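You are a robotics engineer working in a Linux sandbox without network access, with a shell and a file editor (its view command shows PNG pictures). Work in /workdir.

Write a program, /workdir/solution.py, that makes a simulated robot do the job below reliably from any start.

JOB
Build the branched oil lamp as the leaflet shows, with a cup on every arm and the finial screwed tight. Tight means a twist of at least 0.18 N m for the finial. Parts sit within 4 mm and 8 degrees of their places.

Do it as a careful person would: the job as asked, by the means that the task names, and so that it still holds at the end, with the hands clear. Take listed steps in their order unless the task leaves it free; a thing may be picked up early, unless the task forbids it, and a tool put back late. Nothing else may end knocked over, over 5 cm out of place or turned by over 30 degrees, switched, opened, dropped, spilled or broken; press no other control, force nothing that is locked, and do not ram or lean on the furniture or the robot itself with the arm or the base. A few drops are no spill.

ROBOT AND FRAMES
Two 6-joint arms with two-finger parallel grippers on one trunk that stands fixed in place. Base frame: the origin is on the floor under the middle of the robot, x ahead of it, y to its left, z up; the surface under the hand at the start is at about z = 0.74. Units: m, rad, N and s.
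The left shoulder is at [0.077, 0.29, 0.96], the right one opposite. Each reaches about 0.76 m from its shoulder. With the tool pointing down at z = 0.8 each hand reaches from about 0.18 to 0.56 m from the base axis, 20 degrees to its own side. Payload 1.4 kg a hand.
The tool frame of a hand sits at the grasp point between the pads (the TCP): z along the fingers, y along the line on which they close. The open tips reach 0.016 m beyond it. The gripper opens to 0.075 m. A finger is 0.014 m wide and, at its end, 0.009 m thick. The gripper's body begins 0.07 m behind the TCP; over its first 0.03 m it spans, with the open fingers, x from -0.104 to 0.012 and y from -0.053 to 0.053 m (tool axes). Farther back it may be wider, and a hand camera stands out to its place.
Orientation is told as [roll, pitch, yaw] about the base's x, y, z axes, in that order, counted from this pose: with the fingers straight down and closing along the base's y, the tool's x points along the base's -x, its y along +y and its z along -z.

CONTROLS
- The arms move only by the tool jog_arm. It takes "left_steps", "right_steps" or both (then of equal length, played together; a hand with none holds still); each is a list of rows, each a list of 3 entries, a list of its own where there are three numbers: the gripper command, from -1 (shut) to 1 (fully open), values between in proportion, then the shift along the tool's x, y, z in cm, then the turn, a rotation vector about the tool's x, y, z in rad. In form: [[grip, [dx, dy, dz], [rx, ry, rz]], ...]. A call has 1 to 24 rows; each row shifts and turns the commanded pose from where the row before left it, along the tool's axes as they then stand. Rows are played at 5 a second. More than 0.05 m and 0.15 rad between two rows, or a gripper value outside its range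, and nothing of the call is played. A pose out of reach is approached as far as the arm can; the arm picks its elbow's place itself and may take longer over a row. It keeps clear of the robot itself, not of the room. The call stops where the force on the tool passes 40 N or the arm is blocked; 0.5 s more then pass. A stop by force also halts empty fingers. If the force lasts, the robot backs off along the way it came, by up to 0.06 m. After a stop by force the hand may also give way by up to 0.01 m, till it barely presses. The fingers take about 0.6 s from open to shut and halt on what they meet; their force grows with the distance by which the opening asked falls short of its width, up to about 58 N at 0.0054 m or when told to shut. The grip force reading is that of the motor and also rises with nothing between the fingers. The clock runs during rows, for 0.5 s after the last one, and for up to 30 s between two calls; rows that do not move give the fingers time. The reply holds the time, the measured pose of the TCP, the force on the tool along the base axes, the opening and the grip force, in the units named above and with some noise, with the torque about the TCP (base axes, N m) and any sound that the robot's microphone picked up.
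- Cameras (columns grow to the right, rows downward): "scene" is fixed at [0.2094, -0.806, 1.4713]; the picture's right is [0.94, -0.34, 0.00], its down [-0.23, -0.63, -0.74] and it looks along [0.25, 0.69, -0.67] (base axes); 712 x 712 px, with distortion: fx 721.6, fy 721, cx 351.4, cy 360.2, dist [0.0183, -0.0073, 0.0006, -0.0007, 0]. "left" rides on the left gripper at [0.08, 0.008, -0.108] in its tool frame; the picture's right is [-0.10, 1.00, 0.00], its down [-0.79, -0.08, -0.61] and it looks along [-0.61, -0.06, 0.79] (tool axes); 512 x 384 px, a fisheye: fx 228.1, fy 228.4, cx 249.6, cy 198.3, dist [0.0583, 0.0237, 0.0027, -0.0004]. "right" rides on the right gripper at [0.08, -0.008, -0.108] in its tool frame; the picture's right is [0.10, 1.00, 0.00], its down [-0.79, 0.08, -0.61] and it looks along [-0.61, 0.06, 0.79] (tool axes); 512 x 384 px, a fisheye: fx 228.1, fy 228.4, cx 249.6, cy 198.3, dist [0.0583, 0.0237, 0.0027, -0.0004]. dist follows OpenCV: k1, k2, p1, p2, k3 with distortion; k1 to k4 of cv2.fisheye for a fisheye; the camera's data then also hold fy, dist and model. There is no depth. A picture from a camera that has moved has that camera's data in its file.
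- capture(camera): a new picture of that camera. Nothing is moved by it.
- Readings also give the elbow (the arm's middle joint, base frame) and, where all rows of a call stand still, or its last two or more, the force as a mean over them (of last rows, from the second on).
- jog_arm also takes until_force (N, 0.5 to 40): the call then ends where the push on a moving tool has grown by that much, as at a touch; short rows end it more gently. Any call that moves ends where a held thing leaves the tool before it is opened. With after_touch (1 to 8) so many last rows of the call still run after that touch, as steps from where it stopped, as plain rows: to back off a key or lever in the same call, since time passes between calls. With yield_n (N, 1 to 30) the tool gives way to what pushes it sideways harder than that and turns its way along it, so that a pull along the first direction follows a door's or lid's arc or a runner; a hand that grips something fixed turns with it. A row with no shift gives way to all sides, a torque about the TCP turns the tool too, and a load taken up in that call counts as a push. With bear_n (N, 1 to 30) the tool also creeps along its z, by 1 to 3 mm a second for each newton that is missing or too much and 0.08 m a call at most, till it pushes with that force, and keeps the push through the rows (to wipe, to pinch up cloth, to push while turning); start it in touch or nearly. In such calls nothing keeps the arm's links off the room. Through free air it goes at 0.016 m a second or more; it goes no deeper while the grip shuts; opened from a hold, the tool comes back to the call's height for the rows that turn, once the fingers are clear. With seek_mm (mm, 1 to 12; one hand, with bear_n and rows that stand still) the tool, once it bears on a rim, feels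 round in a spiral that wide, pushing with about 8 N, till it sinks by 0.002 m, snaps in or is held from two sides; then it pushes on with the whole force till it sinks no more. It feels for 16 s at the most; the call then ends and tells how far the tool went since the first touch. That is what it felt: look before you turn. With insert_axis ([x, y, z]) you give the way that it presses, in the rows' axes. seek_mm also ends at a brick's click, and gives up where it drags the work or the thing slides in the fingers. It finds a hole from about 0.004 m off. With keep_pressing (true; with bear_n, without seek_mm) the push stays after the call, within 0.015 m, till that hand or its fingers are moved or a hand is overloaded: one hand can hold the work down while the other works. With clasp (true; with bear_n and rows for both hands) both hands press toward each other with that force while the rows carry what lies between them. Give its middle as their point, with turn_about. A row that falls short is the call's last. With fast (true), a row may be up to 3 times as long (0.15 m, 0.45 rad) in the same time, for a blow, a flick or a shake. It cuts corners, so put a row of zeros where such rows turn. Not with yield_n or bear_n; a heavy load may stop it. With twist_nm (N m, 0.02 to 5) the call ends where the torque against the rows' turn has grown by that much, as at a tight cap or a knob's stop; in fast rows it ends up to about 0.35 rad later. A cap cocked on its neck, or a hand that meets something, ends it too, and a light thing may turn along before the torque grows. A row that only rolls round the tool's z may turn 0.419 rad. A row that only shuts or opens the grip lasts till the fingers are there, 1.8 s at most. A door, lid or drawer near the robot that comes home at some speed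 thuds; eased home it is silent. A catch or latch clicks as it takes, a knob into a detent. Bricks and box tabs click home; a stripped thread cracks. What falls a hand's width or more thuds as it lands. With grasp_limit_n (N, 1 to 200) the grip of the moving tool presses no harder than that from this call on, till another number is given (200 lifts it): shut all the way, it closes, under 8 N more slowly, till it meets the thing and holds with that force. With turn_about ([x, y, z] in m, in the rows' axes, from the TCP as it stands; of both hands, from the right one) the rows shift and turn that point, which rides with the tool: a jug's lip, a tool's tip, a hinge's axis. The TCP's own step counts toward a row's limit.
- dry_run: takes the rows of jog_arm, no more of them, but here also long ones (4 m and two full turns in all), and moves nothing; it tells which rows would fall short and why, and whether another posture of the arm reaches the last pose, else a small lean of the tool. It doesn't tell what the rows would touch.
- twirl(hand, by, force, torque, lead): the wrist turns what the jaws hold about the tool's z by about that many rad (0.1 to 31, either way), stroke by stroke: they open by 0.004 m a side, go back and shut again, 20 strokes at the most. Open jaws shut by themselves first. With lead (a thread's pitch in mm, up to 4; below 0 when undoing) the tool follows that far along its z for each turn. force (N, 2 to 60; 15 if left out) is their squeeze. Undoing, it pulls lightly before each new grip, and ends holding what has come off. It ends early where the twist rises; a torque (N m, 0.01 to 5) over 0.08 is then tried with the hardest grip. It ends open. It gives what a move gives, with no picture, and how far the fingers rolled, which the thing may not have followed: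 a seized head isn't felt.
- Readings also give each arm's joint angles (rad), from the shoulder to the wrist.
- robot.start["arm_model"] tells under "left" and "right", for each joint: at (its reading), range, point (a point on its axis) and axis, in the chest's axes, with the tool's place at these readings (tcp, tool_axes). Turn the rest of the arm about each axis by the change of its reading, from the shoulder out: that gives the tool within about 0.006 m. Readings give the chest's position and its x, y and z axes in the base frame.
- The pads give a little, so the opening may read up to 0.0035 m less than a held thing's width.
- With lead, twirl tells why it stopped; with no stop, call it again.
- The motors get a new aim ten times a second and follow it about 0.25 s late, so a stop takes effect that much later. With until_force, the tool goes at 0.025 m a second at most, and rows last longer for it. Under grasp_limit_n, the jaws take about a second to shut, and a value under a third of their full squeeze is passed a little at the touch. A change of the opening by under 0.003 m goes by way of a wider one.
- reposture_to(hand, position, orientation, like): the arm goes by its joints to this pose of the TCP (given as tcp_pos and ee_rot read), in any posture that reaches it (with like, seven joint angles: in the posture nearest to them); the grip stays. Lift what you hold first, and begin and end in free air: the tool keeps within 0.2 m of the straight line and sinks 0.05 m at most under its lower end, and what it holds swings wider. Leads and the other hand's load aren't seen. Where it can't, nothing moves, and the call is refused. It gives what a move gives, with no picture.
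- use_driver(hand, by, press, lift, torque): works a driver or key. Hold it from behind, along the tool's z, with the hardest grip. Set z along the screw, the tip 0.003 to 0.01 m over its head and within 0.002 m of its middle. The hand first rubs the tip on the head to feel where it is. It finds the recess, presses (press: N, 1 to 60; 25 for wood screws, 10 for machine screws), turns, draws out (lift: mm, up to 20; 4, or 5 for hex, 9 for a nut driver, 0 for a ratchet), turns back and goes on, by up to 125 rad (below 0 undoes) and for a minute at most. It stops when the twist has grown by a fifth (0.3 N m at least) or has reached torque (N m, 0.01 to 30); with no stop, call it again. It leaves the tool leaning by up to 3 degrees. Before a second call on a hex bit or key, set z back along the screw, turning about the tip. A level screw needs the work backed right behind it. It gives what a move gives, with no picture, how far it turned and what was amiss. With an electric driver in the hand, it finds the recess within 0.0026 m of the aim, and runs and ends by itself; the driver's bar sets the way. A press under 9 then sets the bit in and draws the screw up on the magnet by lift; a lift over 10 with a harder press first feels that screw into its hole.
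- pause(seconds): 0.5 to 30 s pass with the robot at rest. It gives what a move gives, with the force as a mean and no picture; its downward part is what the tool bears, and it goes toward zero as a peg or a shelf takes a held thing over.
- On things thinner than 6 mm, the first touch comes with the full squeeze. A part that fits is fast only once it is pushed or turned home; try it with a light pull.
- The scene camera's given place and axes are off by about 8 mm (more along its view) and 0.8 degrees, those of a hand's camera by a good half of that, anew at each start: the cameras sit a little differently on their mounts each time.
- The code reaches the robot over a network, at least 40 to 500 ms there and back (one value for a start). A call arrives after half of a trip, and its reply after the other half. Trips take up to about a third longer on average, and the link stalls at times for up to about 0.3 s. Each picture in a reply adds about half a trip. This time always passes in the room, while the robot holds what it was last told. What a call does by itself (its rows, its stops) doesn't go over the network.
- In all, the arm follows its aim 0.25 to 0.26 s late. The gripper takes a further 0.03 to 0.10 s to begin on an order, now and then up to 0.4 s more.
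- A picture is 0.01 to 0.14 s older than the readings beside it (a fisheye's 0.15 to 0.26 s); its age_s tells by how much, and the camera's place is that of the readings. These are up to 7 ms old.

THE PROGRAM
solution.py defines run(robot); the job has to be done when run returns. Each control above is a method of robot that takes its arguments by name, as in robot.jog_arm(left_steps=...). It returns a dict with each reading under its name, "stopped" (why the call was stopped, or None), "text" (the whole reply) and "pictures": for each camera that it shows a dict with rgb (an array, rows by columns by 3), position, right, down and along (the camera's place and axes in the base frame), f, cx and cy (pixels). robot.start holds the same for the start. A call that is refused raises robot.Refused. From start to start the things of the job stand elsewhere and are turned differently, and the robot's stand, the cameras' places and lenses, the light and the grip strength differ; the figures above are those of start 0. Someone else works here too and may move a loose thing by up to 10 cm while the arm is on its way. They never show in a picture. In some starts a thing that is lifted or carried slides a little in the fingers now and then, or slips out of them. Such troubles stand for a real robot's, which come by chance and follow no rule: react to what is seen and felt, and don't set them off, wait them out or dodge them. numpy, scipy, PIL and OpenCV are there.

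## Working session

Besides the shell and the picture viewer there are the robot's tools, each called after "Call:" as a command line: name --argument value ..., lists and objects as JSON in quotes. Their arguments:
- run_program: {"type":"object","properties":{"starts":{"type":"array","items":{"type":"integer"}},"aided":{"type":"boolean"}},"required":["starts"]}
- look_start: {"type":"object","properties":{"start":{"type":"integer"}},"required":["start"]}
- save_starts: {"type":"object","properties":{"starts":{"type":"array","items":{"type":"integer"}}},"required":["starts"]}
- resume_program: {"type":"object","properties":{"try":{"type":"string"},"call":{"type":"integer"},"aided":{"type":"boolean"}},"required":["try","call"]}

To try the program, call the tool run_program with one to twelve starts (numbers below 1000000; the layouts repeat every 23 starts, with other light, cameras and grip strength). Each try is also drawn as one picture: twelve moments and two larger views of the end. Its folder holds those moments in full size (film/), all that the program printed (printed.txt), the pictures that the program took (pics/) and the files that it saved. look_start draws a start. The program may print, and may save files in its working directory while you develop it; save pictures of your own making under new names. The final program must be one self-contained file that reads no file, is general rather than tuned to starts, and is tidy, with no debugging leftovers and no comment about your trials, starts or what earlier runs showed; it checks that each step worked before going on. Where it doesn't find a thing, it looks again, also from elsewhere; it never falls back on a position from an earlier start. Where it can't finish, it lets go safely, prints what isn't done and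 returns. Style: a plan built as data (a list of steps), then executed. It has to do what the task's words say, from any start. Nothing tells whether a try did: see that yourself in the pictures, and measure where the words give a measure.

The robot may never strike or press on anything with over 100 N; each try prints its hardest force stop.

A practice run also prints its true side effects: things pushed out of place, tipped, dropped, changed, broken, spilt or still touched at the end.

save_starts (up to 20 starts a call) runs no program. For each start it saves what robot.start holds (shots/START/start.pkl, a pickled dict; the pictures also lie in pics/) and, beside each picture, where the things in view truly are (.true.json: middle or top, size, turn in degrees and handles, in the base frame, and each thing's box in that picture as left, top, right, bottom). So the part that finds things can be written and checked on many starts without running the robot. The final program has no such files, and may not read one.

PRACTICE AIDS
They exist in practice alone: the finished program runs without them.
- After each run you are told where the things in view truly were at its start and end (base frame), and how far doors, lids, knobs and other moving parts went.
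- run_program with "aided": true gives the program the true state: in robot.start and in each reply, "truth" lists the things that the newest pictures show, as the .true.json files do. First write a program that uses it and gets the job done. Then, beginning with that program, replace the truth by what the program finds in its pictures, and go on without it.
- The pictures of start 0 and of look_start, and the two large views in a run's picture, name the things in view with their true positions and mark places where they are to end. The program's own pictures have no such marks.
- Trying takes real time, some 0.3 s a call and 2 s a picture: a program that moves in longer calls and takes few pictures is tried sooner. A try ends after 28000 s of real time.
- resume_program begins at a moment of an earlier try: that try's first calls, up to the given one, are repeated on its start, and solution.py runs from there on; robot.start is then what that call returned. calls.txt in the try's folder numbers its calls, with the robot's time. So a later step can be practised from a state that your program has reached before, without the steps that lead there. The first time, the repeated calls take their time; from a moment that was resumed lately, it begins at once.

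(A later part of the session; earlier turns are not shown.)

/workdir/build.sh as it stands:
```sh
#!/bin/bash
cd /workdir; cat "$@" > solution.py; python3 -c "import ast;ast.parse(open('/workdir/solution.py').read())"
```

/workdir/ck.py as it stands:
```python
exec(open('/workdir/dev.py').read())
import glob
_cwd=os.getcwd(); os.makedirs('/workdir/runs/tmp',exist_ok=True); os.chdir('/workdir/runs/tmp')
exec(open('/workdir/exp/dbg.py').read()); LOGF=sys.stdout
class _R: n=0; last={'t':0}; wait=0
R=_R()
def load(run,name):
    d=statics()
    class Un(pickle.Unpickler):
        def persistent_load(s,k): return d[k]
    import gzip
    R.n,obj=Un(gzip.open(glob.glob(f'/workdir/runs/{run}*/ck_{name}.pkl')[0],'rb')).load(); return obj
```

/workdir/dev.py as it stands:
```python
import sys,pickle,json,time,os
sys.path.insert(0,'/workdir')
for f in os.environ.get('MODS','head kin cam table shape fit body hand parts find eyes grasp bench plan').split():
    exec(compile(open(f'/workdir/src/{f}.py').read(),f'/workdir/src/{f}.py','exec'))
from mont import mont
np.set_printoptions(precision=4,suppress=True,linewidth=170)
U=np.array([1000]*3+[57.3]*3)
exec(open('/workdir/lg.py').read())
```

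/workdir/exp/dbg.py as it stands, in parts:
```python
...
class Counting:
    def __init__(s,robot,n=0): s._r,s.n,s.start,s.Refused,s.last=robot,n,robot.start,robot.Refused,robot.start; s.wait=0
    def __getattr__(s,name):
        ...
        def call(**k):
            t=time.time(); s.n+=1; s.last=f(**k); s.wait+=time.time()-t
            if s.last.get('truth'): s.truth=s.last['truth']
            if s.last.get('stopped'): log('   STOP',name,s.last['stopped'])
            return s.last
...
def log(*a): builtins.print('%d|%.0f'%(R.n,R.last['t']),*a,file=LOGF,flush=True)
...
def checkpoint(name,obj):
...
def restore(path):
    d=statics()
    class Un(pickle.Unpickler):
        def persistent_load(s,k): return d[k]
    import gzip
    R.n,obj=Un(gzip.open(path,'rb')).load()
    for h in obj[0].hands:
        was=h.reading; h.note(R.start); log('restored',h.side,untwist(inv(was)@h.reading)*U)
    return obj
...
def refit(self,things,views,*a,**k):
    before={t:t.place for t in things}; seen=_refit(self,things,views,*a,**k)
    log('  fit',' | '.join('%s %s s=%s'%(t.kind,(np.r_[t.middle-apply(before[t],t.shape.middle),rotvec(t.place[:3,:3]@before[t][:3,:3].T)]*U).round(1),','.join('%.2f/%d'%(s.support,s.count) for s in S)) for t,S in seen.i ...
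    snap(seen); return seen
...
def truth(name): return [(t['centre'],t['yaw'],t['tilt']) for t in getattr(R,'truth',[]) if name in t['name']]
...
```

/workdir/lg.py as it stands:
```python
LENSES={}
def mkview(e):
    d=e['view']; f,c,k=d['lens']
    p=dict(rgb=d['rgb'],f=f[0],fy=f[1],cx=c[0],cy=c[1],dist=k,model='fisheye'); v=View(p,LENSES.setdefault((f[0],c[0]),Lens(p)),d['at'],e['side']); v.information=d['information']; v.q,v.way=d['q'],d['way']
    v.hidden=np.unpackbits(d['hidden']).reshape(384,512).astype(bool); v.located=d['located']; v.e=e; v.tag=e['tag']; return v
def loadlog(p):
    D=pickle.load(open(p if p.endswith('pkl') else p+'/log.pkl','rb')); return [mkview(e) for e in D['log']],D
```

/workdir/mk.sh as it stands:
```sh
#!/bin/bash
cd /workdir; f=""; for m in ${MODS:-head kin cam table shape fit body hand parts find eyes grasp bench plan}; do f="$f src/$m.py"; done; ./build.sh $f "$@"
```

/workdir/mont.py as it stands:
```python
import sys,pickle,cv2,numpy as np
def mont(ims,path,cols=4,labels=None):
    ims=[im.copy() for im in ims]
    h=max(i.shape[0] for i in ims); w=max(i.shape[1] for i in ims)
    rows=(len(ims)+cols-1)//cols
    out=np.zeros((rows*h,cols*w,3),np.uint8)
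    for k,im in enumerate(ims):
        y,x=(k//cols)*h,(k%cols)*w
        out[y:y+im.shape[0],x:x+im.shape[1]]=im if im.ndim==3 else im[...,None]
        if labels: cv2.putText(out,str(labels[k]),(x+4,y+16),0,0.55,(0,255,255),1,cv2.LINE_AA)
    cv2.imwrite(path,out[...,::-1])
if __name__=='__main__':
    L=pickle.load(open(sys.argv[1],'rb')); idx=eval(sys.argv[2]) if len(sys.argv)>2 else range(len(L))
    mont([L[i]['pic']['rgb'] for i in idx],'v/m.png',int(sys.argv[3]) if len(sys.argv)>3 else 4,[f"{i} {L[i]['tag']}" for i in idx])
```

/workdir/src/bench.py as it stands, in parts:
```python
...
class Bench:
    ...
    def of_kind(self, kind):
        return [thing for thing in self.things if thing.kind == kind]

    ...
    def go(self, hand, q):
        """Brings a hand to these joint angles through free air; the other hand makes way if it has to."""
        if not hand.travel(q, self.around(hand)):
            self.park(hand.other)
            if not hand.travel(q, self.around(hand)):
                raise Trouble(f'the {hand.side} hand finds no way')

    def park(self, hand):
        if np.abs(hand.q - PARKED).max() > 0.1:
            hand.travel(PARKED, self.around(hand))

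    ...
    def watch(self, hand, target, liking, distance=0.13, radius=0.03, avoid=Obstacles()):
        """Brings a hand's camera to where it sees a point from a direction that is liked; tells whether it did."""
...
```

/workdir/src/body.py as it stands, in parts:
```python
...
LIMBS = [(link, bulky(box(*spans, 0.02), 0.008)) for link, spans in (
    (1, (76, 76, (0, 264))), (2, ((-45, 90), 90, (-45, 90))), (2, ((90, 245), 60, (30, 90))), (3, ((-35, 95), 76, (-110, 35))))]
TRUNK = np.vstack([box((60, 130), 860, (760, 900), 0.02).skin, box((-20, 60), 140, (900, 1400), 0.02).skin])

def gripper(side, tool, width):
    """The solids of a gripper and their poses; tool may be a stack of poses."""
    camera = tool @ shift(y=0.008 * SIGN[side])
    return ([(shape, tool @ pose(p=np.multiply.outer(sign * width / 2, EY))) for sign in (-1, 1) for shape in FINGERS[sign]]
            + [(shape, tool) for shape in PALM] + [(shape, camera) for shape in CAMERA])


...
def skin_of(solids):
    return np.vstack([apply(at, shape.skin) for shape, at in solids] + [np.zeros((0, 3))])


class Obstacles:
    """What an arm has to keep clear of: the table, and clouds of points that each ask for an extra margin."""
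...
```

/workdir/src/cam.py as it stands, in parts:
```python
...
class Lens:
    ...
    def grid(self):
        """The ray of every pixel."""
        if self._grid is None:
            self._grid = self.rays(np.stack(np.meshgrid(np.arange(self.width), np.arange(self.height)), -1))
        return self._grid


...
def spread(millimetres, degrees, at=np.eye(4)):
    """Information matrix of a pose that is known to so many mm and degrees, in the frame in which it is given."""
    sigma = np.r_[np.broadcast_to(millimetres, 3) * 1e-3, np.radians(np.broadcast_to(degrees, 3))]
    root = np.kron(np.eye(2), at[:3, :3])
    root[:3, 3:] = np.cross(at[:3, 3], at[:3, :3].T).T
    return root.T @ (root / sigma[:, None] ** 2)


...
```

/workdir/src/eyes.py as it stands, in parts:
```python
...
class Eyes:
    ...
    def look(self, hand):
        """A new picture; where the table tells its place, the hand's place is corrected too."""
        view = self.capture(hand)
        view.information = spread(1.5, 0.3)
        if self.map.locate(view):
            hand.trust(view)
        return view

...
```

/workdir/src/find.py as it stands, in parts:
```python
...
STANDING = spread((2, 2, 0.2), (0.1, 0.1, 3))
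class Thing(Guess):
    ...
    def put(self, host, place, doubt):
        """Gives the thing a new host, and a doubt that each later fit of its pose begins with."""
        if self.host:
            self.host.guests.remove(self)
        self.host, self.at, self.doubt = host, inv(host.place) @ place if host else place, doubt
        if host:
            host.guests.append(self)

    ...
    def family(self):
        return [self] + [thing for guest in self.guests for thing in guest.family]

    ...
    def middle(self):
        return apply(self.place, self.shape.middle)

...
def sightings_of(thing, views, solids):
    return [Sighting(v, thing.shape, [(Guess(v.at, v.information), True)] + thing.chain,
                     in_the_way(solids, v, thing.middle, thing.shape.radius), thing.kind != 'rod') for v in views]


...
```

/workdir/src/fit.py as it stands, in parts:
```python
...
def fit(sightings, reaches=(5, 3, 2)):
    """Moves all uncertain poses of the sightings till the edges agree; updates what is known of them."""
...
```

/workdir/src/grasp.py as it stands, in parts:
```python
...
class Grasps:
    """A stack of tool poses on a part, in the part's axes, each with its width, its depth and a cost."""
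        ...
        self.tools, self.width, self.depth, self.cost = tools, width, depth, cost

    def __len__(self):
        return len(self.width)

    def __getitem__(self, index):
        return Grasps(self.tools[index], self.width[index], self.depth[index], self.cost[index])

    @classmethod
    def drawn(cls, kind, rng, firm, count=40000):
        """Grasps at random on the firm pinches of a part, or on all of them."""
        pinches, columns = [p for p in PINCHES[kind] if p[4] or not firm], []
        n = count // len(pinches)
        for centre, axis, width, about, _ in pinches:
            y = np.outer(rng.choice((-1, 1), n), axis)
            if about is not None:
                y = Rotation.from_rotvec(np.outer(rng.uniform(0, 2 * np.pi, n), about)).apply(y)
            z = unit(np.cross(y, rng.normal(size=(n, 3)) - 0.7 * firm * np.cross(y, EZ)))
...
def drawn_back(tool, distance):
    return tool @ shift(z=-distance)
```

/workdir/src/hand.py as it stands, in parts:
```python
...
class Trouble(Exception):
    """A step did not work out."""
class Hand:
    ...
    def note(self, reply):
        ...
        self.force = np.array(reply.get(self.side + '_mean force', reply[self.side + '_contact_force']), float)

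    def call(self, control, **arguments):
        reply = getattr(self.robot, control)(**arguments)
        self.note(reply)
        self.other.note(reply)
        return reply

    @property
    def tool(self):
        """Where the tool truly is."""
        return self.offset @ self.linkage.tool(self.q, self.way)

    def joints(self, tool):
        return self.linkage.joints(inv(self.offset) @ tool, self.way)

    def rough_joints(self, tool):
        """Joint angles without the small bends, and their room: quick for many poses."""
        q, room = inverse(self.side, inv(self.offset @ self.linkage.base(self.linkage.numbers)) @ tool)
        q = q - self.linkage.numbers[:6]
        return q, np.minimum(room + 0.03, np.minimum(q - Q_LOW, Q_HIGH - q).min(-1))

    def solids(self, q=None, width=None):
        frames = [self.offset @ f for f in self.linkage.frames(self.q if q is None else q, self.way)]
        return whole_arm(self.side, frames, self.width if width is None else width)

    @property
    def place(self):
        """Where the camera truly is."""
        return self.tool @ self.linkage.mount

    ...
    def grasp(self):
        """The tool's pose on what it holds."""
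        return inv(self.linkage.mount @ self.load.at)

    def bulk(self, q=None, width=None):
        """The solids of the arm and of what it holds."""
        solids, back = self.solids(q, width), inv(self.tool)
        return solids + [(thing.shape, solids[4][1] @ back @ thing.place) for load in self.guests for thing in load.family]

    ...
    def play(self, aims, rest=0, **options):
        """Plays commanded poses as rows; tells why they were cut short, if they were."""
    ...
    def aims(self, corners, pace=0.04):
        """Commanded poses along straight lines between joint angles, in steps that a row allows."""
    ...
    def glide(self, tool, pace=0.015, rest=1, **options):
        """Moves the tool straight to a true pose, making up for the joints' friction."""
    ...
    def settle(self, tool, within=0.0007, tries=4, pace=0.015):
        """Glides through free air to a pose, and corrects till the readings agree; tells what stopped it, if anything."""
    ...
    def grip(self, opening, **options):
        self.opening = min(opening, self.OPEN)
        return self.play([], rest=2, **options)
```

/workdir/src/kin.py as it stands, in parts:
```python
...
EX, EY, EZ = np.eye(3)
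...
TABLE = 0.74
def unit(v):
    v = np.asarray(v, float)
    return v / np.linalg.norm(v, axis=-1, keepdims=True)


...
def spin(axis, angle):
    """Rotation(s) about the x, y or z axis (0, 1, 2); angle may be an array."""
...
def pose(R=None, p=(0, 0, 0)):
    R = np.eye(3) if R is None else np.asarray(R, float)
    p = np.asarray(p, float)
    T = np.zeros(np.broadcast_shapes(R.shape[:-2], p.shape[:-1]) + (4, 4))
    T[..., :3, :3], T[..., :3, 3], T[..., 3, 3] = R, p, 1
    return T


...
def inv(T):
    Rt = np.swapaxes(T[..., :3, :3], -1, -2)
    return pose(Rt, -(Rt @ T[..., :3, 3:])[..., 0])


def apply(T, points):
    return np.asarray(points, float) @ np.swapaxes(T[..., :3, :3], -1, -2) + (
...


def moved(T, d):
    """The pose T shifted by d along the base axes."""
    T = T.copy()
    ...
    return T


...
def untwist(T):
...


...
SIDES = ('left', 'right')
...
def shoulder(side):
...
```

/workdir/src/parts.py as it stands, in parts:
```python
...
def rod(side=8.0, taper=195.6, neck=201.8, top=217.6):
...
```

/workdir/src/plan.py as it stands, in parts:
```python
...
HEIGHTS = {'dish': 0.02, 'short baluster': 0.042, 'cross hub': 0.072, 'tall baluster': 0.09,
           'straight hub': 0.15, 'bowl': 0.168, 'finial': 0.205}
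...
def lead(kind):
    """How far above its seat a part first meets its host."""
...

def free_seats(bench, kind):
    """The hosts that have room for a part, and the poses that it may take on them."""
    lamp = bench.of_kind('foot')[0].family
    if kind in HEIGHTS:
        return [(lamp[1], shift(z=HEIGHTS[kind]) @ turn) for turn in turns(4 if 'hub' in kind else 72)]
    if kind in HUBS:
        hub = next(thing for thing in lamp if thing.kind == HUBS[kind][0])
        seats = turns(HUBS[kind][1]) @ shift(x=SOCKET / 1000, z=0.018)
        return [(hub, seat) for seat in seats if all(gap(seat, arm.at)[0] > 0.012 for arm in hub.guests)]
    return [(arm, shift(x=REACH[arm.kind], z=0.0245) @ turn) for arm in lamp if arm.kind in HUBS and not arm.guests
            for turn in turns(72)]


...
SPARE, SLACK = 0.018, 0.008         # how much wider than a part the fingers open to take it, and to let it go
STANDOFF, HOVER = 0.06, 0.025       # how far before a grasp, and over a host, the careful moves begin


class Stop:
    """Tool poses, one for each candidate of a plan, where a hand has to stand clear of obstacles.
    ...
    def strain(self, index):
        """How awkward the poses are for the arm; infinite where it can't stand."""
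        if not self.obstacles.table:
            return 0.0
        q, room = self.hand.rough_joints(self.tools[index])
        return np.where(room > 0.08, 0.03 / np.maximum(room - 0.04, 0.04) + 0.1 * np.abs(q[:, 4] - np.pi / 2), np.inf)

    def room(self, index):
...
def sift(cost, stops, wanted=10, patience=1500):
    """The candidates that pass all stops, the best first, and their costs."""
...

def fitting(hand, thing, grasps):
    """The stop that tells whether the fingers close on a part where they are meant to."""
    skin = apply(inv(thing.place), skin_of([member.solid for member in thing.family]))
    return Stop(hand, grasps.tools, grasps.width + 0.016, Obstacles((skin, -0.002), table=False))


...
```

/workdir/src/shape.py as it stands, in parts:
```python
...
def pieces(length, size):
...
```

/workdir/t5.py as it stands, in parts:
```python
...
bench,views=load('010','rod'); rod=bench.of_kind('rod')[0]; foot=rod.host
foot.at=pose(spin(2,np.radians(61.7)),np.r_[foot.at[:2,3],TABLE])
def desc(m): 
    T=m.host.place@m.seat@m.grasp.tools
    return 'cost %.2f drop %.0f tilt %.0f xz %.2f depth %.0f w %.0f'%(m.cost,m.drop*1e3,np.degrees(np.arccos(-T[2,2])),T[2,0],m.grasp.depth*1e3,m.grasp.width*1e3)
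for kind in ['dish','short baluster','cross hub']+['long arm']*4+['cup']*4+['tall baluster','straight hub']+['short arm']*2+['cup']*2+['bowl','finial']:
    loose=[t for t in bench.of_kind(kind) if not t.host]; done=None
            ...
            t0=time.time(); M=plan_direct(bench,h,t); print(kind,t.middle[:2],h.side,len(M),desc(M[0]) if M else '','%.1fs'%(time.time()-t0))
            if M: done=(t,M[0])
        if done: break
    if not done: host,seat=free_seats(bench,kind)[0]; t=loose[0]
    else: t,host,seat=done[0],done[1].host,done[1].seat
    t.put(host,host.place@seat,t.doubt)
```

```bash
cd /workdir; python3 - <<'E'
s=open('src/plan.py').read()
a=s.index('def fitting(')
s=s[:a]+'''class Snug(Stop):
    """The fingers on a part, or drawn back from it: they may come as close as they like, but must not touch."""

    def __init__(self, hand, thing, grasps, back=0.0):
        skin = apply(inv(thing.place), skin_of([member.solid for member in thing.family]))
        super().__init__(hand, drawn_back(grasps.tools, back), grasps.width + (SLACK - 0.002 if back else 0.002),
                         Obstacles((skin, 0), table=False))

    def room(self, index):
        solids = gripper(self.hand.side, self.tools[index], self.width[index])
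        return np.where(self.obstacles.room(solids, 0.001, 0.0) > 0, self.ENOUGH, 0.0)


def taking(bench, hand, thing, grasps):
    """The stops of a hand that takes a part from where it is."""
    tools, obstacles = thing.place @ grasps.tools, bench.obstacles()
    return [Stop(hand, drawn_back(tools, back), grasps.width + SPARE, obstacles) for back in (0, STANDOFF, 0.025)] + [
        Snug(hand, thing, grasps), Stop(hand, moved(tools, 0.04 * EZ), grasps.width, bench.obstacles(thing.family))]


class Mount:
    """How parts get mounted: with which grasps, on which seats, and let go how far above them.

    Once a part is on the rod, the hand may pivot about its pads, so that the rod passes the gripper's body."""
    PIVOT_HEIGHT = 0.16

    def __init__(self, hand, kind, grasps, hosts, seats, drop, pivot):
        self.hand, self.kind, self.grasps, self.hosts, self.seats = hand, kind, grasps, hosts, seats
        self.drop, self.pivot, self.cost = drop, pivot, grasps.cost + 25 * drop + 0.4 * (pivot != 0) + 0.3 * np.abs(pivot)

    def __getitem__(self, k):
        return Mount(self.hand, self.kind, self.grasps[k], self.hosts[k], self.seats[k], self.drop[k], self.pivot[k])

    @classmethod
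    def drawn(cls, bench, hand, kind, grasps):
        hosts, seats = map(np.array, zip(*free_seats(bench, kind)))
        rng, n, low = bench.rng, len(grasps), HEIGHTS.get(kind, 1) < 0.1
        which = rng.integers(0, len(seats), n)
        drop = low * np.maximum(rng.uniform(-0.03, 0.04, n), 0)
        lean = np.arctan2(-grasps.tools[:, 2, 0], -grasps.tools[:, 2, 2]) * np.sign(np.abs(grasps.tools[:, 2, 1]) < 0.1)
        pivot = low * (rng.random(n) < 0.7) * (lean - rng.uniform(0.98, 1.25, n))
        return cls(hand, kind, grasps, hosts[which], seats[which], drop, pivot)

    def stops(self, thing, obstacles):
        places = {host: host.place for host in set(self.hosts)}
        seats, hand, grasps = np.array([places[host] for host in self.hosts]) @ self.seats, self.hand, self.grasps
        after = grasps.pivoted(self.pivot)
        turning = np.maximum(self.PIVOT_HEIGHT - HEIGHTS.get(self.kind, 1) - grasps.pinch[:, 2], self.drop)

        def stop(grasps, height, back=0.0, slack=0.0):
            tools = drawn_back(moved(seats, np.multiply.outer(height, EZ)) @ grasps.tools, back)
            return Stop(hand, tools, grasps.width + slack, obstacles)

        return [stop(after, self.drop, slack=SLACK), stop(grasps, lead(self.kind) + hover(self.kind)), stop(grasps, turning),
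                stop(after, turning), stop(after, (turning + self.drop) / 2), stop(after, self.drop, 0.02, SLACK),
                stop(after, self.drop, 0.045, SLACK)] + [Snug(hand, thing, after, back) for back in (0, 0.012, 0.024)]


def plan_mounts(bench, hand, thing, grasps, stops=(), wanted=10):
    """Ways to mount a part with some of these grasps, which also pass some more stops; the best first."""
    mounts = Mount.drawn(bench, hand, thing.kind, grasps)
    index, mounts.cost = sift(mounts.cost, mounts.stops(thing, bench.obstacles([thing])) + list(stops), wanted)
    return [(cost, mounts[k]) for k, cost in zip(index, mounts.cost)]


def plan_direct(bench, hand, thing):
    """Ways for one hand to pick a part up and mount it."""
    grasps = Grasps.drawn(thing.kind, bench.rng, firm=True)
    return plan_mounts(bench, hand, thing, grasps, taking(bench, hand, thing, grasps))
'''
s=s.replace('''STANDOFF, HOVER = 0.06, 0.025       # how far before a grasp, and over a host, the careful moves begin
''','''STANDOFF = 0.06                     # how far before a grasp the careful moves begin
''')
s=s.replace('''def free_seats(''','''def hover(kind):
    """How far above its host a part is brought through free air."""
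    return 0.009 if kind == 'finial' else 0.025


def free_seats(''')
open('src/plan.py','w').write(s)
s=open('src/grasp.py').read()
s=s.replace('''    @classmethod
    def drawn(''','''    @property
    def pinch(self):
        """The point of the part between the pads."""
        return self.tools[..., :3, 3] + self.tools[..., :3, 2] * np.asarray(self.depth)[..., None]

    def pivoted(self, angle):
        """The grasps after the tool has turned about the line along which the fingers close."""
        R = self.tools[..., :3, :3] @ spin(1, angle)
        return Grasps(pose(R, self.pinch - R[..., 2] * np.asarray(self.depth)[..., None]), self.width, self.depth, self.cost)

    @classmethod
    def drawn(''')
open('src/grasp.py','w').write(s)
E
python3 - <<'E'
s=open('/workdir/t5.py').read()
s=s[:s.index('def desc')]+'''def desc(e): 
    c,m=e; T=m.hosts.place@m.seats@m.grasps.tools; A=m.hosts.place@m.seats@m.grasps.pivoted(m.pivot).tools
    return 'cost %.2f drop %.0f tilt %.0f xz %.2f pivot %.0f -> %.2f depth %.0f w %.0f'%(c,m.drop*1e3,np.degrees(np.arccos(-T[2,2])),T[2,0],np.degrees(m.pivot),A[2,0],m.grasps.depth*1e3,m.grasps.width*1e3)
'''+s[s.index('for kind in'):].replace('(t,M[0])','(t,M[0][1])').replace('done[1].host,done[1].seat','done[1].hosts,done[1].seats')
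open('/workdir/t5.py','w').write(s)
E
OMP_NUM_THREADS=1 python3 t5.py 2>&1 | awk '{ if ($0 !~ / 0  0\.[0-9]s/) print }'
```

```text
Traceback (most recent call last):
  File "/workdir/t5.py", line 11, in <module>
    t0=time.time(); M=plan_direct(bench,h,t); print(kind,t.middle[:2],h.side,len(M),desc(M[0]) if M else '','%.1fs'%(time.time()-t0))
                      ~~~~~~~~~~~^^^^^^^^^^^
  File "/workdir/src/plan.py", line 160, in plan_direct
    return plan_mounts(bench, hand, thing, grasps, taking(bench, hand, thing, grasps))
  File "/workdir/src/plan.py", line 152, in plan_mounts
    mounts = Mount.drawn(bench, hand, thing.kind, grasps)
  File "/workdir/src/plan.py", line 131, in drawn
    lean = np.arctan2(-grasps.tools[:, 2, 0], -grasps.tools[:, 2, 2]) * np.sign(np.abs(grasps.tools[:, 2, 1]) < 0.1)
                                                                        ~~~~~~~^^^^^^^^^^^^^^^^^^^^^^^^^^^^^^^^^^^^^
numpy._core._exceptions._UFuncNoLoopError: ufunc 'sign' did not contain a loop with signature matching types <class 'numpy.dtypes.BoolDType'> -> None
```

```bash
cd /workdir; sed -i 's/ \* np.sign(np.abs(grasps.tools\[:, 2, 1\]) < 0.1)//' src/plan.py; OMP_NUM_THREADS=1 python3 t5.py 2>&1 | awk '{ if ($0 !~ / 0  0\.[0-9]s/) print }'
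```

```text
dish [ 0.57 -0.3 ] right 11 cost 2.03 drop 0 tilt 11 xz -0.19 pivot -48 -> -0.85 depth 10 w 24 1.8s
short baluster [ 0.57 -0.18] right 2 cost 3.02 drop 31 tilt 46 xz -0.72 pivot -13 -> -0.86 depth 9 w 36 2.2s
cross hub [ 0.46 -0.57] right 0  3.2s
cup [0.38 0.06] left 42 cost 0.63 drop 0 tilt 24 xz -0.40 pivot -0 -> -0.40 depth 3 w 41 0.6s
cup [0.38 0.06] right 0  2.4s
cup [ 0.65 -0.11] right 0  1.0s
cup [ 0.53 -0.03] right 0  1.7s
cup [0.47 0.05] left 4 cost 1.35 drop 0 tilt 43 xz -0.68 pivot -0 -> -0.68 depth 9 w 41 0.7s
cup [0.47 0.05] right 0  1.5s
cup [ 0.53 -0.03] right 0  1.8s
cup [ 0.53 -0.03] right 0  1.6s
cup [0.55 0.13] right 0  1.2s
tall baluster [ 0.33 -0.43] right 43 cost 1.29 drop 0 tilt 19 xz 0.33 pivot -0 -> 0.33 depth 11 w 27 0.9s
straight hub [ 0.6  -0.47] right 0  1.5s
cup [ 0.53 -0.03] left 0  1.1s
cup [ 0.53 -0.03] right 0  1.5s
cup [0.55 0.13] left 1 cost 1.92 drop 0 tilt 50 xz -0.76 pivot -0 -> -0.76 depth 10 w 41 1.1s
cup [0.55 0.13] right 0  1.0s
cup [ 0.53 -0.03] left 0  1.5s
cup [ 0.53 -0.03] right 0  1.7s
bowl [ 0.46 -0.46] right 40 cost 0.92 drop 0 tilt 31 xz -0.52 pivot -0 -> -0.52 depth 7 w 53 1.8s
```

```bash
cd /workdir; python3 - <<'E'
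s=open('/workdir/t6.py').read()
s=s[:s.index('for kind in')]+'''for kind in ['dish','short baluster','cross hub','straight hub']:
    t=bench.of_kind(kind)[0]; print(kind,len(plan_direct(bench,h,t)))
for t in bench.of_kind('cup'):
    for h in bench.hands:
        g=Grasps.drawn('cup',bench.rng,True); print(t.middle[:2],h.side,end=' '); print(len(sift(g.cost,taking(bench,h,t,g))[0]))
'''
open('/workdir/t6.py','w').write(s)
E
OMP_NUM_THREADS=1 python3 t6.py
```

```text
[12478, 2018, 1851, 1851, 1851, 1829, 1767, 1767, 1767, 1767, 845, 757, 757, 757, 757] [186, 186, 186, 186, 186, 186, 184, 165, 165, 165, 25, 13, 10, 10, 10]
dish 9
[13056, 2108, 1909, 1909, 1909, 1880, 1805, 1805, 1805, 1805, 804, 695, 695, 695, 689] [340, 340, 339, 339, 338, 334, 316, 316, 316, 316, 3, 3, 3, 3, 1]
short baluster 1
[15117, 2744, 2577, 2577, 2577, 2557, 2546, 2546, 2546, 2546, 1123, 996, 996, 996, 996] [709, 709, 709, 709, 709, 709, 709, 709, 709, 709, 0, 0, 0, 0, 0]
cross hub 0
[3582, 3125, 3125, 3125, 3125, 3061, 3041, 3041, 3041, 3041, 1044, 947, 947, 947, 920] [920, 920, 920, 920, 920, 920, 898, 898, 898, 898, 0, 0, 0, 0, 0]
straight hub 0
[0.38 0.06] left [3321, 2895, 2893, 2893, 2893] [281, 280, 242, 242, 231]
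37
[0.38 0.06] right [3211, 2846, 2846, 2846, 2845] [11, 11, 0, 0, 0]
2
[ 0.65 -0.11] left [492, 472, 472, 472, 472] [0, 0, 0, 0, 0]
0
[ 0.65 -0.11] right [1322, 1159, 1159, 1159, 1141] [0, 0, 0, 0, 0]
0
[0.66 0.31] left [1382, 1173, 1173, 1173, 1149] [0, 0, 0, 0, 0]
0
[0.66 0.31] right [0, 0, 0, 0, 0] [0, 0, 0, 0, 0]
0
[ 0.53 -0.03] left [1531, 1321, 1321, 1321, 1288] [0, 0, 0, 0, 0]
0
[ 0.53 -0.03] right [2113, 1838, 1838, 1838, 1811] [0, 0, 0, 0, 0]
0
[0.47 0.05] left [2906, 2496, 2496, 2496, 2496] [33, 33, 32, 32, 31]
28
[0.47 0.05] right [2155, 1836, 1835, 1835, 1804] [0, 0, 0, 0, 0]
0
[0.55 0.13] left [2247, 1954, 1954, 1954, 1936] [11, 11, 6, 6, 6]
9
[0.55 0.13] right [1201, 989, 989, 989, 974] [0, 0, 0, 0, 0]
0
```

```bash
cd /workdir; cat > t7.py <<'E'
exec(open('ck.py').read())
bench,views=load('010','rod'); rod=bench.of_kind('rod')[0]; foot=rod.host
foot.at=pose(spin(2,np.radians(61.7)),np.r_[foot.at[:2,3],TABLE])
def topmap(bench,path='/workdir/v/m.png'):
    im=np.zeros((500,1000,3),np.uint8); px=lambda p: np.c_[(0.85-p[:,1])/1.7*1000,(0.9-p[:,0])/1.7*1000].astype(int)
    for u,v in px(bench.clutter.grid[bench.clutter.bare]):
        if 0<=u<1000 and 0<=v<500: im[v:v+2,u:u+2]=(60,30,30)
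    for P,c in ((bench.fixed.clouds[0][0].data,0),(skin_of(bench.solids()),1)):
        P=P[np.argsort(P[:,2])]
        for (u,v),z in zip(px(P),P[:,2]):
            if 0<=u<1000 and 0<=v<500: g=int(min(80+(z-TABLE)*1500,255)); im[v:v+2,u:u+2]=(g,g,0) if c else (0,g//2,g)
    for s in SIDES: cv2.circle(im,tuple(px(shoulder(s)[None])[0].tolist()),int(.45/1.7*1000),(90,90,90))
    cv2.imwrite(path,im[...,::-1])
topmap(bench)
h=bench.hands[1]; names='f1 F1 f2 F2 palm body stalk cam upper elbow fore wrist'.split()
for t in [bench.of_kind('cross hub')[0],bench.of_kind('straight hub')[0]]+[bench.of_kind('cup')[k] for k in (1,3)]:
    g=Grasps.drawn(t.kind,bench.rng,True); s=taking(bench,h,t,g)[0]; idx=np.arange(len(g)); idx=idx[np.isfinite(s.strain(idx))]; idx=idx[np.argsort(g.cost[idx])[:200]]
    S=h.solids(h.joints(s.tools[idx])[0],s.width[idx]); print(t.kind,t.middle,'tilt',np.percentile(np.degrees(np.arccos(-s.tools[idx,2,2])),[0,50,100]))
    for O,n in ((Obstacles(),'table'),(Obstacles((bench.fixed.clouds[0][0].data,.002),table=False),'fixed'),(Obstacles((skin_of(bench.solids()),0),table=False),'things')):
        print('   ',n,{nm:int((O.room([x],0.008)<0.002).sum()) for nm,x in zip(names,S) if (O.room([x],0.008)<0.002).any()})
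E
OMP_NUM_THREADS=1 python3 t7.py
```

```text
cross hub [ 0.46 -0.57  0.75] tilt [ 0.01  5.02 12.13]
    table {'f1': 200, 'f2': 200}
    fixed {}
    things {}
straight hub [ 0.6  -0.47  0.75] tilt [ 9.1  19.21 28.48]
    table {'f1': 197, 'f2': 197}
    fixed {}
    things {}
cup [ 0.65 -0.11  0.75] tilt [29.78 41.25 51.21]
    table {'F1': 1, 'F2': 1, 'palm': 1}
    fixed {}
    things {'F1': 1, 'palm': 1, 'stalk': 1, 'cam': 55, 'elbow': 2}
cup [ 0.53 -0.03  0.75] tilt [ 0.17 15.76 24.4 ]
    table {}
    fixed {}
    things {'F1': 6, 'elbow': 1}
```

View /workdir/v/m.png

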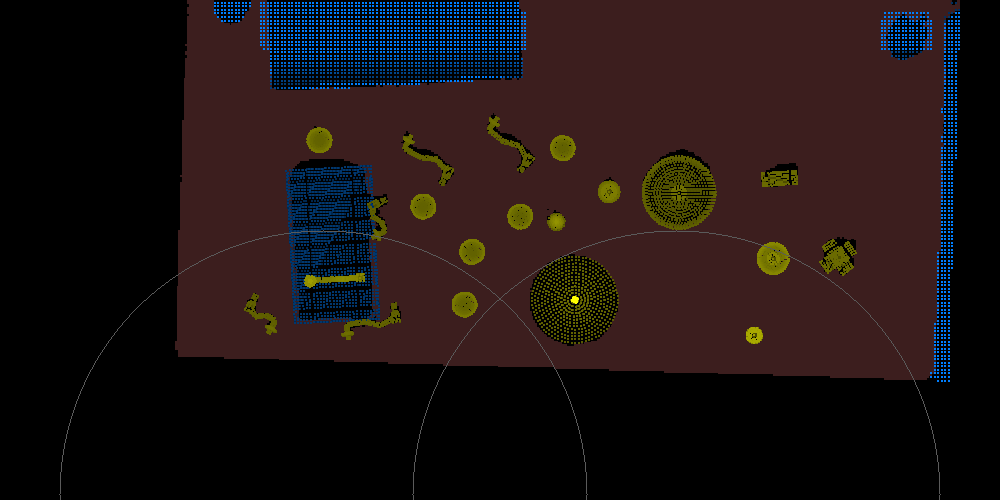

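```bash
cd /workdir; sed -i "s/(Obstacles(),'table'),/(Obstacles(),'table'),(Obstacles((TRUNK,.015),table=False),'trunk'),/" t7.py; OMP_NUM_THREADS=1 python3 t7.py | grep -v fixed
```

```text
cross hub [ 0.46 -0.57  0.75] tilt [ 0.01  5.02 12.13]
    table {'f1': 200, 'f2': 200}
    trunk {'upper': 200}
    things {}
straight hub [ 0.6  -0.47  0.75] tilt [ 9.1  19.21 28.48]
    table {'f1': 197, 'f2': 197}
    trunk {'upper': 200}
    things {}
cup [ 0.65 -0.11  0.75] tilt [29.78 41.25 51.21]
    table {'F1': 1, 'F2': 1, 'palm': 1}
    trunk {'upper': 200}
    things {'F1': 1, 'palm': 1, 'stalk': 1, 'cam': 55, 'elbow': 2}
cup [ 0.53 -0.03  0.75] tilt [ 0.17 15.76 24.4 ]
    table {}
    trunk {'upper': 200}
    things {'F1': 6, 'elbow': 1}
```

```bash
cd /workdir; python3 - <<'E'
def sub(f,a,b):
    s=open(f).read(); assert s.count(a)==1,(f,a,s.count(a)); open(f,'w').write(s.replace(a,b))
sub('src/body.py',"860, (760, 900), 0.02)","860, (760, 880), 0.02)")
sub('src/body.py',"(1, (76, 76, (0, 264)))","(1, (76, 76, (60, 264)))")
sub('src/body.py','''TRUNK =''','''CORNERS = np.array([(7, 0, 16), (-7, 0, 16), (-92, 0, -52), (-104, 0, -70), (98, 0, -92)]) / 1000
TRUNK =''')
sub('src/plan.py','''        q, room = self.hand.rough_joints(self.tools[index])
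        return np.where(room > 0.08, 0.03''','''        tools = self.tools[index]
        q, room = self.hand.rough_joints(tools)
        lowest = (tools[:, 2, :3] @ CORNERS.T).min(1) + tools[:, 2, 3] - np.abs(tools[:, 2, 1]) * self.width[index] / 2
        return np.where((room > 0.08) & (lowest > TABLE + self.LEAST), 0.03''')
sub('src/plan.py','''0.04) + 0.1 * np.abs''','''0.04)
                        + 0.1 * np.abs''')
E
OMP_NUM_THREADS=1 python3 t5.py 2>&1 | awk '{ if ($0 !~ / 0  0\.[0-9]s/) print }'
```

```text
dish [ 0.57 -0.3 ] right 37 cost 1.76 drop 0 tilt 31 xz -0.52 pivot -26 -> -0.84 depth 12 w 24 0.7s
short baluster [ 0.57 -0.18] right 52 cost 1.55 drop 0 tilt 13 xz -0.22 pivot -47 -> -0.86 depth 8 w 36 0.6s
cross hub [ 0.46 -0.57] right 30 cost 1.80 drop 0 tilt 14 xz -0.25 pivot -52 -> -0.92 depth 12 w 58 0.4s
cup [0.38 0.06] left 57 cost 0.55 drop 0 tilt 17 xz -0.29 pivot -0 -> -0.29 depth 3 w 41 0.5s
cup [0.38 0.06] right 47 cost 0.49 drop 0 tilt 15 xz -0.27 pivot -0 -> -0.27 depth 2 w 41 0.4s
cup [ 0.65 -0.11] right 21 cost 0.79 drop 0 tilt 34 xz -0.56 pivot -0 -> -0.56 depth 6 w 41 0.5s
cup [0.66 0.31] left 38 cost 0.77 drop 0 tilt 34 xz -0.56 pivot -0 -> -0.56 depth 8 w 41 0.5s
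cup [ 0.53 -0.03] left 24 cost 0.69 drop 0 tilt 29 xz -0.49 pivot -0 -> -0.49 depth 6 w 41 0.4s
cup [ 0.53 -0.03] right 24 cost 0.57 drop 0 tilt 20 xz -0.34 pivot -0 -> -0.34 depth 3 w 41 0.7s
tall baluster [ 0.33 -0.43] right 38 cost 1.03 drop 0 tilt 23 xz 0.39 pivot -0 -> 0.39 depth 9 w 27 0.9s
straight hub [ 0.6  -0.47] right 29 cost 1.19 drop 0 tilt 22 xz -0.38 pivot -0 -> -0.38 depth 12 w 58 0.5s
cup [0.47 0.05] left 35 cost 0.65 drop 0 tilt 31 xz -0.51 pivot -0 -> -0.51 depth 4 w 41 0.3s
cup [0.47 0.05] right 29 cost 0.62 drop 0 tilt 21 xz -0.37 pivot -0 -> -0.37 depth 4 w 41 0.5s
cup [0.55 0.13] left 60 cost 0.65 drop 0 tilt 27 xz -0.45 pivot -0 -> -0.45 depth 2 w 41 0.4s
cup [0.55 0.13] right 35 cost 0.90 drop 0 tilt 45 xz -0.70 pivot -0 -> -0.70 depth 7 w 41 0.3s
bowl [ 0.46 -0.46] right 36 cost 0.56 drop 0 tilt 22 xz -0.37 pivot -0 -> -0.37 depth 3 w 53 0.3s
```

```bash
cd /workdir; cat > src/skills.py <<'E'


# ---------------------------------------------------------------- taking and mounting parts

FIRM, LIGHT = 25, 6                 # grip forces


def find_rod(bench):
    """Looks at the rod from two sides to learn which way its faces stand."""
    foot, rod = bench.of_kind('foot')[0].family[:2]
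    top, views = apply(rod.place, 0.175 * EZ), []
    hand = min(bench.hands, key=lambda hand: np.linalg.norm(shoulder(hand.side) - top))
    toward = unit((shoulder(hand.side) - top) * (1, 1, 0))
    for angle in (-0.6, 0.0, 0.6):
        liked = unit(spin(2, angle) @ toward + 0.4 * EZ)
        if bench.watch(hand, top, lambda directions: 6 * directions @ liked, 0.11):
            views.append(bench.eyes.look(hand))
    tries, start = [], foot.at
    for yaw in np.radians(np.arange(0, 90, 15)):
        foot.at, rod.at, foot.information, rod.information = start @ pose(spin(2, yaw)), np.eye(4), spread((2, 2, 0.2), (0.1, 0.1, 10)), rod.doubt
        sightings = sightings_of(rod, views, bench.solids([rod]))
        fit(sightings)
        tries.append((sum(s.support for s in sightings), foot.at, rod.at))
    _, foot.at, rod.at = max(tries, key=lambda entry: entry[0])


def take_hold(hand, thing, grasp):
    """Shuts the fingers, and makes the thing the hand's own."""
    pinch = apply(inv(hand.tool) @ thing.place, grasp.pinch)
    place = moved(thing.place, -pinch[1] * hand.tool[:3, 1])
    hand.grip(0.0, grasp_limit_n=FIRM)
    if not -0.005 < hand.width - grasp.width < 0.003:
        raise Trouble(f'the fingers did not close on the {thing.kind} as they should')
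    thing.put(hand, place, spread((1.5, 0.7, 1.5), (1, 3, 1), inv(hand.tool) @ place))


def pick(bench, hand, thing, grasp):
    hand.grip(grasp.width + SPARE)
    bench.go(hand, hand.joints(drawn_back(thing.place @ grasp.tools, STANDOFF))[0])
    for back in (0.022, 0.0):
        bench.refit([thing], [bench.eyes.look(hand)])
        hand.settle(drawn_back(thing.place @ grasp.tools, back))
    take_hold(hand, thing, grasp)
    hand.glide(moved(hand.tool, 0.04 * EZ))
    bench.refit([thing], [bench.eyes.look(hand)], (8, 5, 3, 2))


def across(hand, target, rise=0.3):
    """A liking for low lines of sight that cross that of a hand's camera."""
    own = unit((hand.place[:3, 3] - target) * (1, 1, 0))
    return lambda directions: -2.5 * (directions @ own) ** 2 - 4 * (directions[:, 2] - rise) ** 2


def line_up(bench, way):
    """Brings a held part just over its seat, by what both hands' cameras show."""
    hand, host, thing = way.hand, way.hosts, way.hand.load

    def aim(height):
        return moved(host.place @ way.seats, height * EZ) @ hand.grasp

    top = lead(thing.kind)
    bench.go(hand, hand.joints(aim(top + hover(thing.kind)))[0])
    mouth = apply(moved(host.place @ way.seats, top * EZ), -0.0157 * EZ * (thing.kind in HUBS))
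    path = skin_of([solid for height in (top, way.drop) for solid in hand.bulk(hand.joints(aim(height))[0])])
    watching = bench.watch(hand.other, mouth + 0.008 * EZ, across(hand, mouth), 0.11, avoid=Obstacles((path, 0.02)))
    for height in (0.008, 0.003, 0.003):
        views = [bench.eyes.look(h) for h in (hand, hand.other)[:1 + watching]]
        bench.refit([thing, host], views)
        log('  off', untwist(inv(host.place @ way.seats) @ thing.place) * U - [0, 0, top * 1000, 0, 0, 0])
        hand.settle(aim(top + height), 0.0004)
    return aim
E
cat > exp/e7.py <<'E'
def lower(hand,aim,heights,**o):
    for h in heights:
        stop=hand.glide(aim(h),**o)
        log('   low %.1f'%(h*1e3),stop,(hand.tool[:3,3]-aim(h)[:3,3])*1e3,'F',hand.force,'w %.1f'%(hand.width*1e3))
        if stop: return stop
def stack(bench,kind):
    thing=bench.of_kind(kind)[0]
    way=min((w for h in bench.hands for w in plan_direct(bench,h,thing)),key=lambda w:w[0])[1]; hand=way.hand
    log(kind,hand.side,'drop',way.drop,'pivot',np.degrees(way.pivot),'tilt',np.degrees(np.arccos(-way.grasps.tools[2,2])),'depth',way.grasps.depth)
    pick(bench,hand,thing,way.grasps); log('held w',hand.width,'slid',untwist(inv(way.grasps.tools)@hand.grasp)*U,'F',hand.force)
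    aim=line_up(bench,way); checkpoint(kind.replace(' ','_')+'_over',(bench,way))
    top=lead(kind); turning=max(0.16-HEIGHTS[kind]-way.grasps.pinch[2],way.drop)
    if lower(hand,aim,[top-0.01,top-0.025,turning]if turning<top-0.03 else [top-0.01,top-0.025],until_force=15): return False
    bench.refit([thing,way.hosts],[bench.eyes.look(h) for h in bench.hands])
    if way.pivot:
        hand.grip(0.0,grasp_limit_n=LIGHT); place=thing.place
        g=Grasps(hand.grasp,0,apply(inv(hand.grasp),way.grasps.pinch)[2],0); n=pieces(abs(way.pivot),0.12)
        q,w,C=hand.q,hand.way,[]
        for s in np.arange(1,n+1)/n:
            goal=hand.joints(place@g.pivoted(s*way.pivot).tools)[0]; q,w=goal,np.clip(w+(goal-q)/0.002,-1,1); C.append(goal+hand.bias+hand.FRICTION*w)
        log('pivot',hand.play(hand.aims(C),1),untwist(inv(place@g.pivoted(way.pivot).tools)@hand.tool)*U,hand.force)
        hand.grip(0.0,grasp_limit_n=FIRM)
        thing.put(hand,place,spread((2,0.7,2),(1,3,1),inv(hand.tool)@place))
        bench.refit([thing,way.hosts],[bench.eyes.look(h) for h in bench.hands],(8,5,3,2))
        log('  off',untwist(inv(way.hosts.place@way.seats)@thing.place)*U)
    lower(hand,aim,[(turning+way.drop)/2,way.drop+0.01,way.drop],until_force=15)
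    hand.grip(way.grasps.width+SLACK)
    thing.put(way.hosts,way.hosts.place@way.seats,spread((0.5,0.5,1),(1,1,3)))
    hand.glide(drawn_back(hand.tool,0.045))
    bench.refit([thing,way.hosts],[bench.eyes.look(h) for h in bench.hands]); log('seated',untwist(inv(way.seats)@thing.at)*U,truth(kind.split()[-1]),truth('foot'))
    bench.park(hand.other)
    checkpoint(kind.replace(' ','_'),(bench,)); return True
def main(robot):
    bench,=restore('/workdir/runs/010_start26/ck_boot.pkl')
    foot=bench.of_kind('foot')[0]; foot.at=pose(None,np.r_[foot.at[:2,3]+[-0.001,0.001],TABLE]); foot.doubt=STANDING
    find_rod(bench); log('rod yaw',np.degrees(np.arctan2(foot.at[1,0],foot.at[0,0]))%90); checkpoint('rod',(bench,))
    for kind in ('dish','short baluster','cross hub'):
        if not stack(bench,kind): break
E
sed -i 's/bench plan}/bench plan skills}/' mk.sh; sed -i "s/bench plan')/bench plan skills')/" dev.py; ./mk.sh exp/dbg.py exp/e7.py
```

```text
(no output)
```

Call:
resume_program --try "010_start26" --call 51 --aided true

```text
start 26: the program crashed; ended at 83 s after 6 calls; force stops 0; side effects: none; picture: runs/011_start26/film.png
truly, at the start (base frame, m): lamp foot middle [0.395, -0.114, 0.849], turned 152.0 degrees; drip dish middle [0.586, -0.287, 0.751], turned 76.0 degrees; short baluster middle [0.583, -0.167, 0.755], turned 65.0 degrees; cross hub middle [0.485, -0.563, 0.749], turned 38.0 degrees; long lamp arm middle [0.349, 0.231, 0.747], turned 101.0 degrees; oil cup middle [0.536, -0.017, 0.754], turned -11.0 degrees; long lamp arm middle [0.418, 0.295, 0.769], turned 96.0 degrees; oil cup middle [0.383, 0.072, 0.754], turned 163.0 degrees; long lamp arm middle [0.628, 0.147, 0.747], turned 64.0 degrees; oil cup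 middle [0.655, -0.086, 0.754], turned 14.0 degrees; long lamp arm middle [0.659, 0.008, 0.748], turned 55.0 degrees; oil cup middle [0.473, 0.062, 0.754], turned -150.0 degrees; tall baluster middle [0.347, -0.424, 0.77], turned -124.0 degrees; straight hub middle [0.617, -0.458, 0.749], turned 96.0 degrees; short lamp arm middle [0.353, 0.414, 0.747], turned -115.0 degrees; oil cup middle [0.654, 0.329, 0.754], turned 111.0 degrees
truly, at the end (base frame, m): lamp foot middle [0.395, -0.114, 0.849], turned 152.0 degrees; drip dish middle [0.586, -0.287, 0.751], turned 76.0 degrees; short baluster middle [0.583, -0.167, 0.755], turned 65.0 degrees; cross hub middle [0.485, -0.563, 0.749], turned 38.0 degrees; long lamp arm middle [0.349, 0.231, 0.747], turned 101.0 degrees; oil cup middle [0.536, -0.017, 0.754], turned -11.0 degrees; long lamp arm middle [0.418, 0.295, 0.769], turned 96.0 degrees; oil cup middle [0.383, 0.072, 0.754], turned 163.0 degrees; long lamp arm middle [0.628, 0.147, 0.747], turned 64.0 degrees; oil cup middle [0.655, -0.086, 0.754], turned 14.0 degrees; long lamp arm middle [0.659, 0.008, 0.748], turned 55.0 degrees; oil cup middle [0.473, 0.062, 0.754], turned -150.0 degrees; tall baluster middle [0.347, -0.424, 0.77], turned -124.0 degrees; straight hub middle [0.617, -0.458, 0.749], turned 96.0 degrees; short lamp arm middle [0.353, 0.414, 0.747], turned -115.0 degrees; oil cup middle [0.654, 0.329, 0.754], turned 111.0 degrees
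Traceback (most recent call last):
  File "solution.py", line 2032, in run
    try: main(R)
         ~~~~^^^
  File "solution.py", line 2070, in main
    find_rod(bench); log('rod yaw',np.degrees(np.arctan2(foot.at[1,0],foot.at[0,0]))%90); checkpoint('rod',(bench,))
                     ~~~^^^^^^^^^^^^^^^^^^^^^^^^^^^^^^^^^^^^^^^^^^^^^^^^^^^^^^^^^^^^^^^^
  File "solution.py", line 1979, in log
    def log(*a): builtins.print('%d|%.0f'%(R.n,R.last['t']),*a,file=LOGF,flush=True)
                                               ~~~~~~^^^^^
KeyError: 't'

During handling of the above exception, another exception occurred:

Traceback (most recent call last):
  File "solution.py", line 2033, in run
    except Exception: log(traceback.format_exc()); builtins.print('EXC',traceback.format_exc()[-300:])
                      ~~~^^^^^^^^^^^^^^^^^^^^^^^^
  File "solution.py", line 1979, in log
    def log(*a): builtins.print('%d|%.0f'%(R.n,R.last['t']),*a,file=LOGF,flush=True)
                                               ~~~~~~^^^^^
KeyError: 't'
```

```bash
cd /workdir; python3 - <<'E'
def sub(f,a,b):
    s=open(f).read(); assert s.count(a)==1,(f,a,s.count(a)); open(f,'w').write(s.replace(a,b))
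sub('exp/dbg.py',"R.last['t']","R.t")
sub('exp/dbg.py',"robot.start; s.wait=0","robot.start; s.wait=0; s.t=0")
sub('exp/dbg.py',"s.wait+=time.time()-t\n","s.wait+=time.time()-t; s.t=s.last.get('t',s.t)\n")
sub('exp/dbg.py',"was=h.reading; h.note(R.start); log('restored',h.side,untwist(inv(was)@h.reading)*U)","pass")
sub('ck.py',"last={'t':0}","t=0")
E
./mk.sh exp/dbg.py exp/e7.py
```

```text
(no output)
```

Call:
resume_program --try "010_start26" --call 51 --aided true

```text
start 26: the program ran to its end; ended at 260 s after 147 calls; force stops 0; side effects: none; picture: runs/012_start26/film.png
truly, at the start (base frame, m): lamp foot middle [0.395, -0.114, 0.849], turned 152.0 degrees; drip dish middle [0.586, -0.287, 0.751], turned 76.0 degrees; short baluster middle [0.583, -0.167, 0.755], turned 65.0 degrees; cross hub middle [0.485, -0.563, 0.749], turned 38.0 degrees; long lamp arm middle [0.349, 0.231, 0.747], turned 101.0 degrees; oil cup middle [0.536, -0.017, 0.754], turned -11.0 degrees; long lamp arm middle [0.418, 0.295, 0.769], turned 96.0 degrees; oil cup middle [0.383, 0.072, 0.754], turned 163.0 degrees; long lamp arm middle [0.628, 0.147, 0.747], turned 64.0 degrees; oil cup middle [0.655, -0.086, 0.754], turned 14.0 degrees; long lamp arm middle [0.659, 0.008, 0.748], turned 55.0 degrees; oil cup middle [0.473, 0.062, 0.754], turned -150.0 degrees; tall baluster middle [0.347, -0.424, 0.77], turned -124.0 degrees; straight hub middle [0.617, -0.458, 0.749], turned 96.0 degrees; short lamp arm middle [0.353, 0.414, 0.747], turned -115.0 degrees; oil cup middle [0.654, 0.329, 0.754], turned 111.0 degrees
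truly, at the end (base frame, m): lamp foot middle [0.395, -0.114, 0.849], turned 152.0 degrees; drip dish middle [0.396, -0.114, 0.775], turned 124.0 degrees; short baluster middle [0.395, -0.114, 0.801], turned 105.0 degrees; cross hub middle [0.395, -0.113, 0.825], turned 153.0 degrees; long lamp arm middle [0.349, 0.231, 0.747], turned 101.0 degrees; oil cup middle [0.536, -0.017, 0.754], turned -11.0 degrees; long lamp arm middle [0.418, 0.295, 0.769], turned 96.0 degrees; oil cup middle [0.383, 0.072, 0.754], turned 163.0 degrees; long lamp arm middle [0.628, 0.147, 0.747], turned 64.0 degrees; oil cup middle [0.655, -0.086, 0.754], turned 14.0 degrees; long lamp arm middle [0.659, 0.008, 0.748], turned 55.0 degrees; oil cup middle [0.473, 0.062, 0.754], turned -150.0 degrees; straight hub middle [0.617, -0.458, 0.749], turned 96.0 degrees; short lamp arm middle [0.353, 0.414, 0.747], turned -115.0 degrees; oil cup middle [0.654, 0.329, 0.754], turned 111.0 degrees; short lamp arm middle [0.522, 0.221, 0.747], turned -152.0 degrees
```

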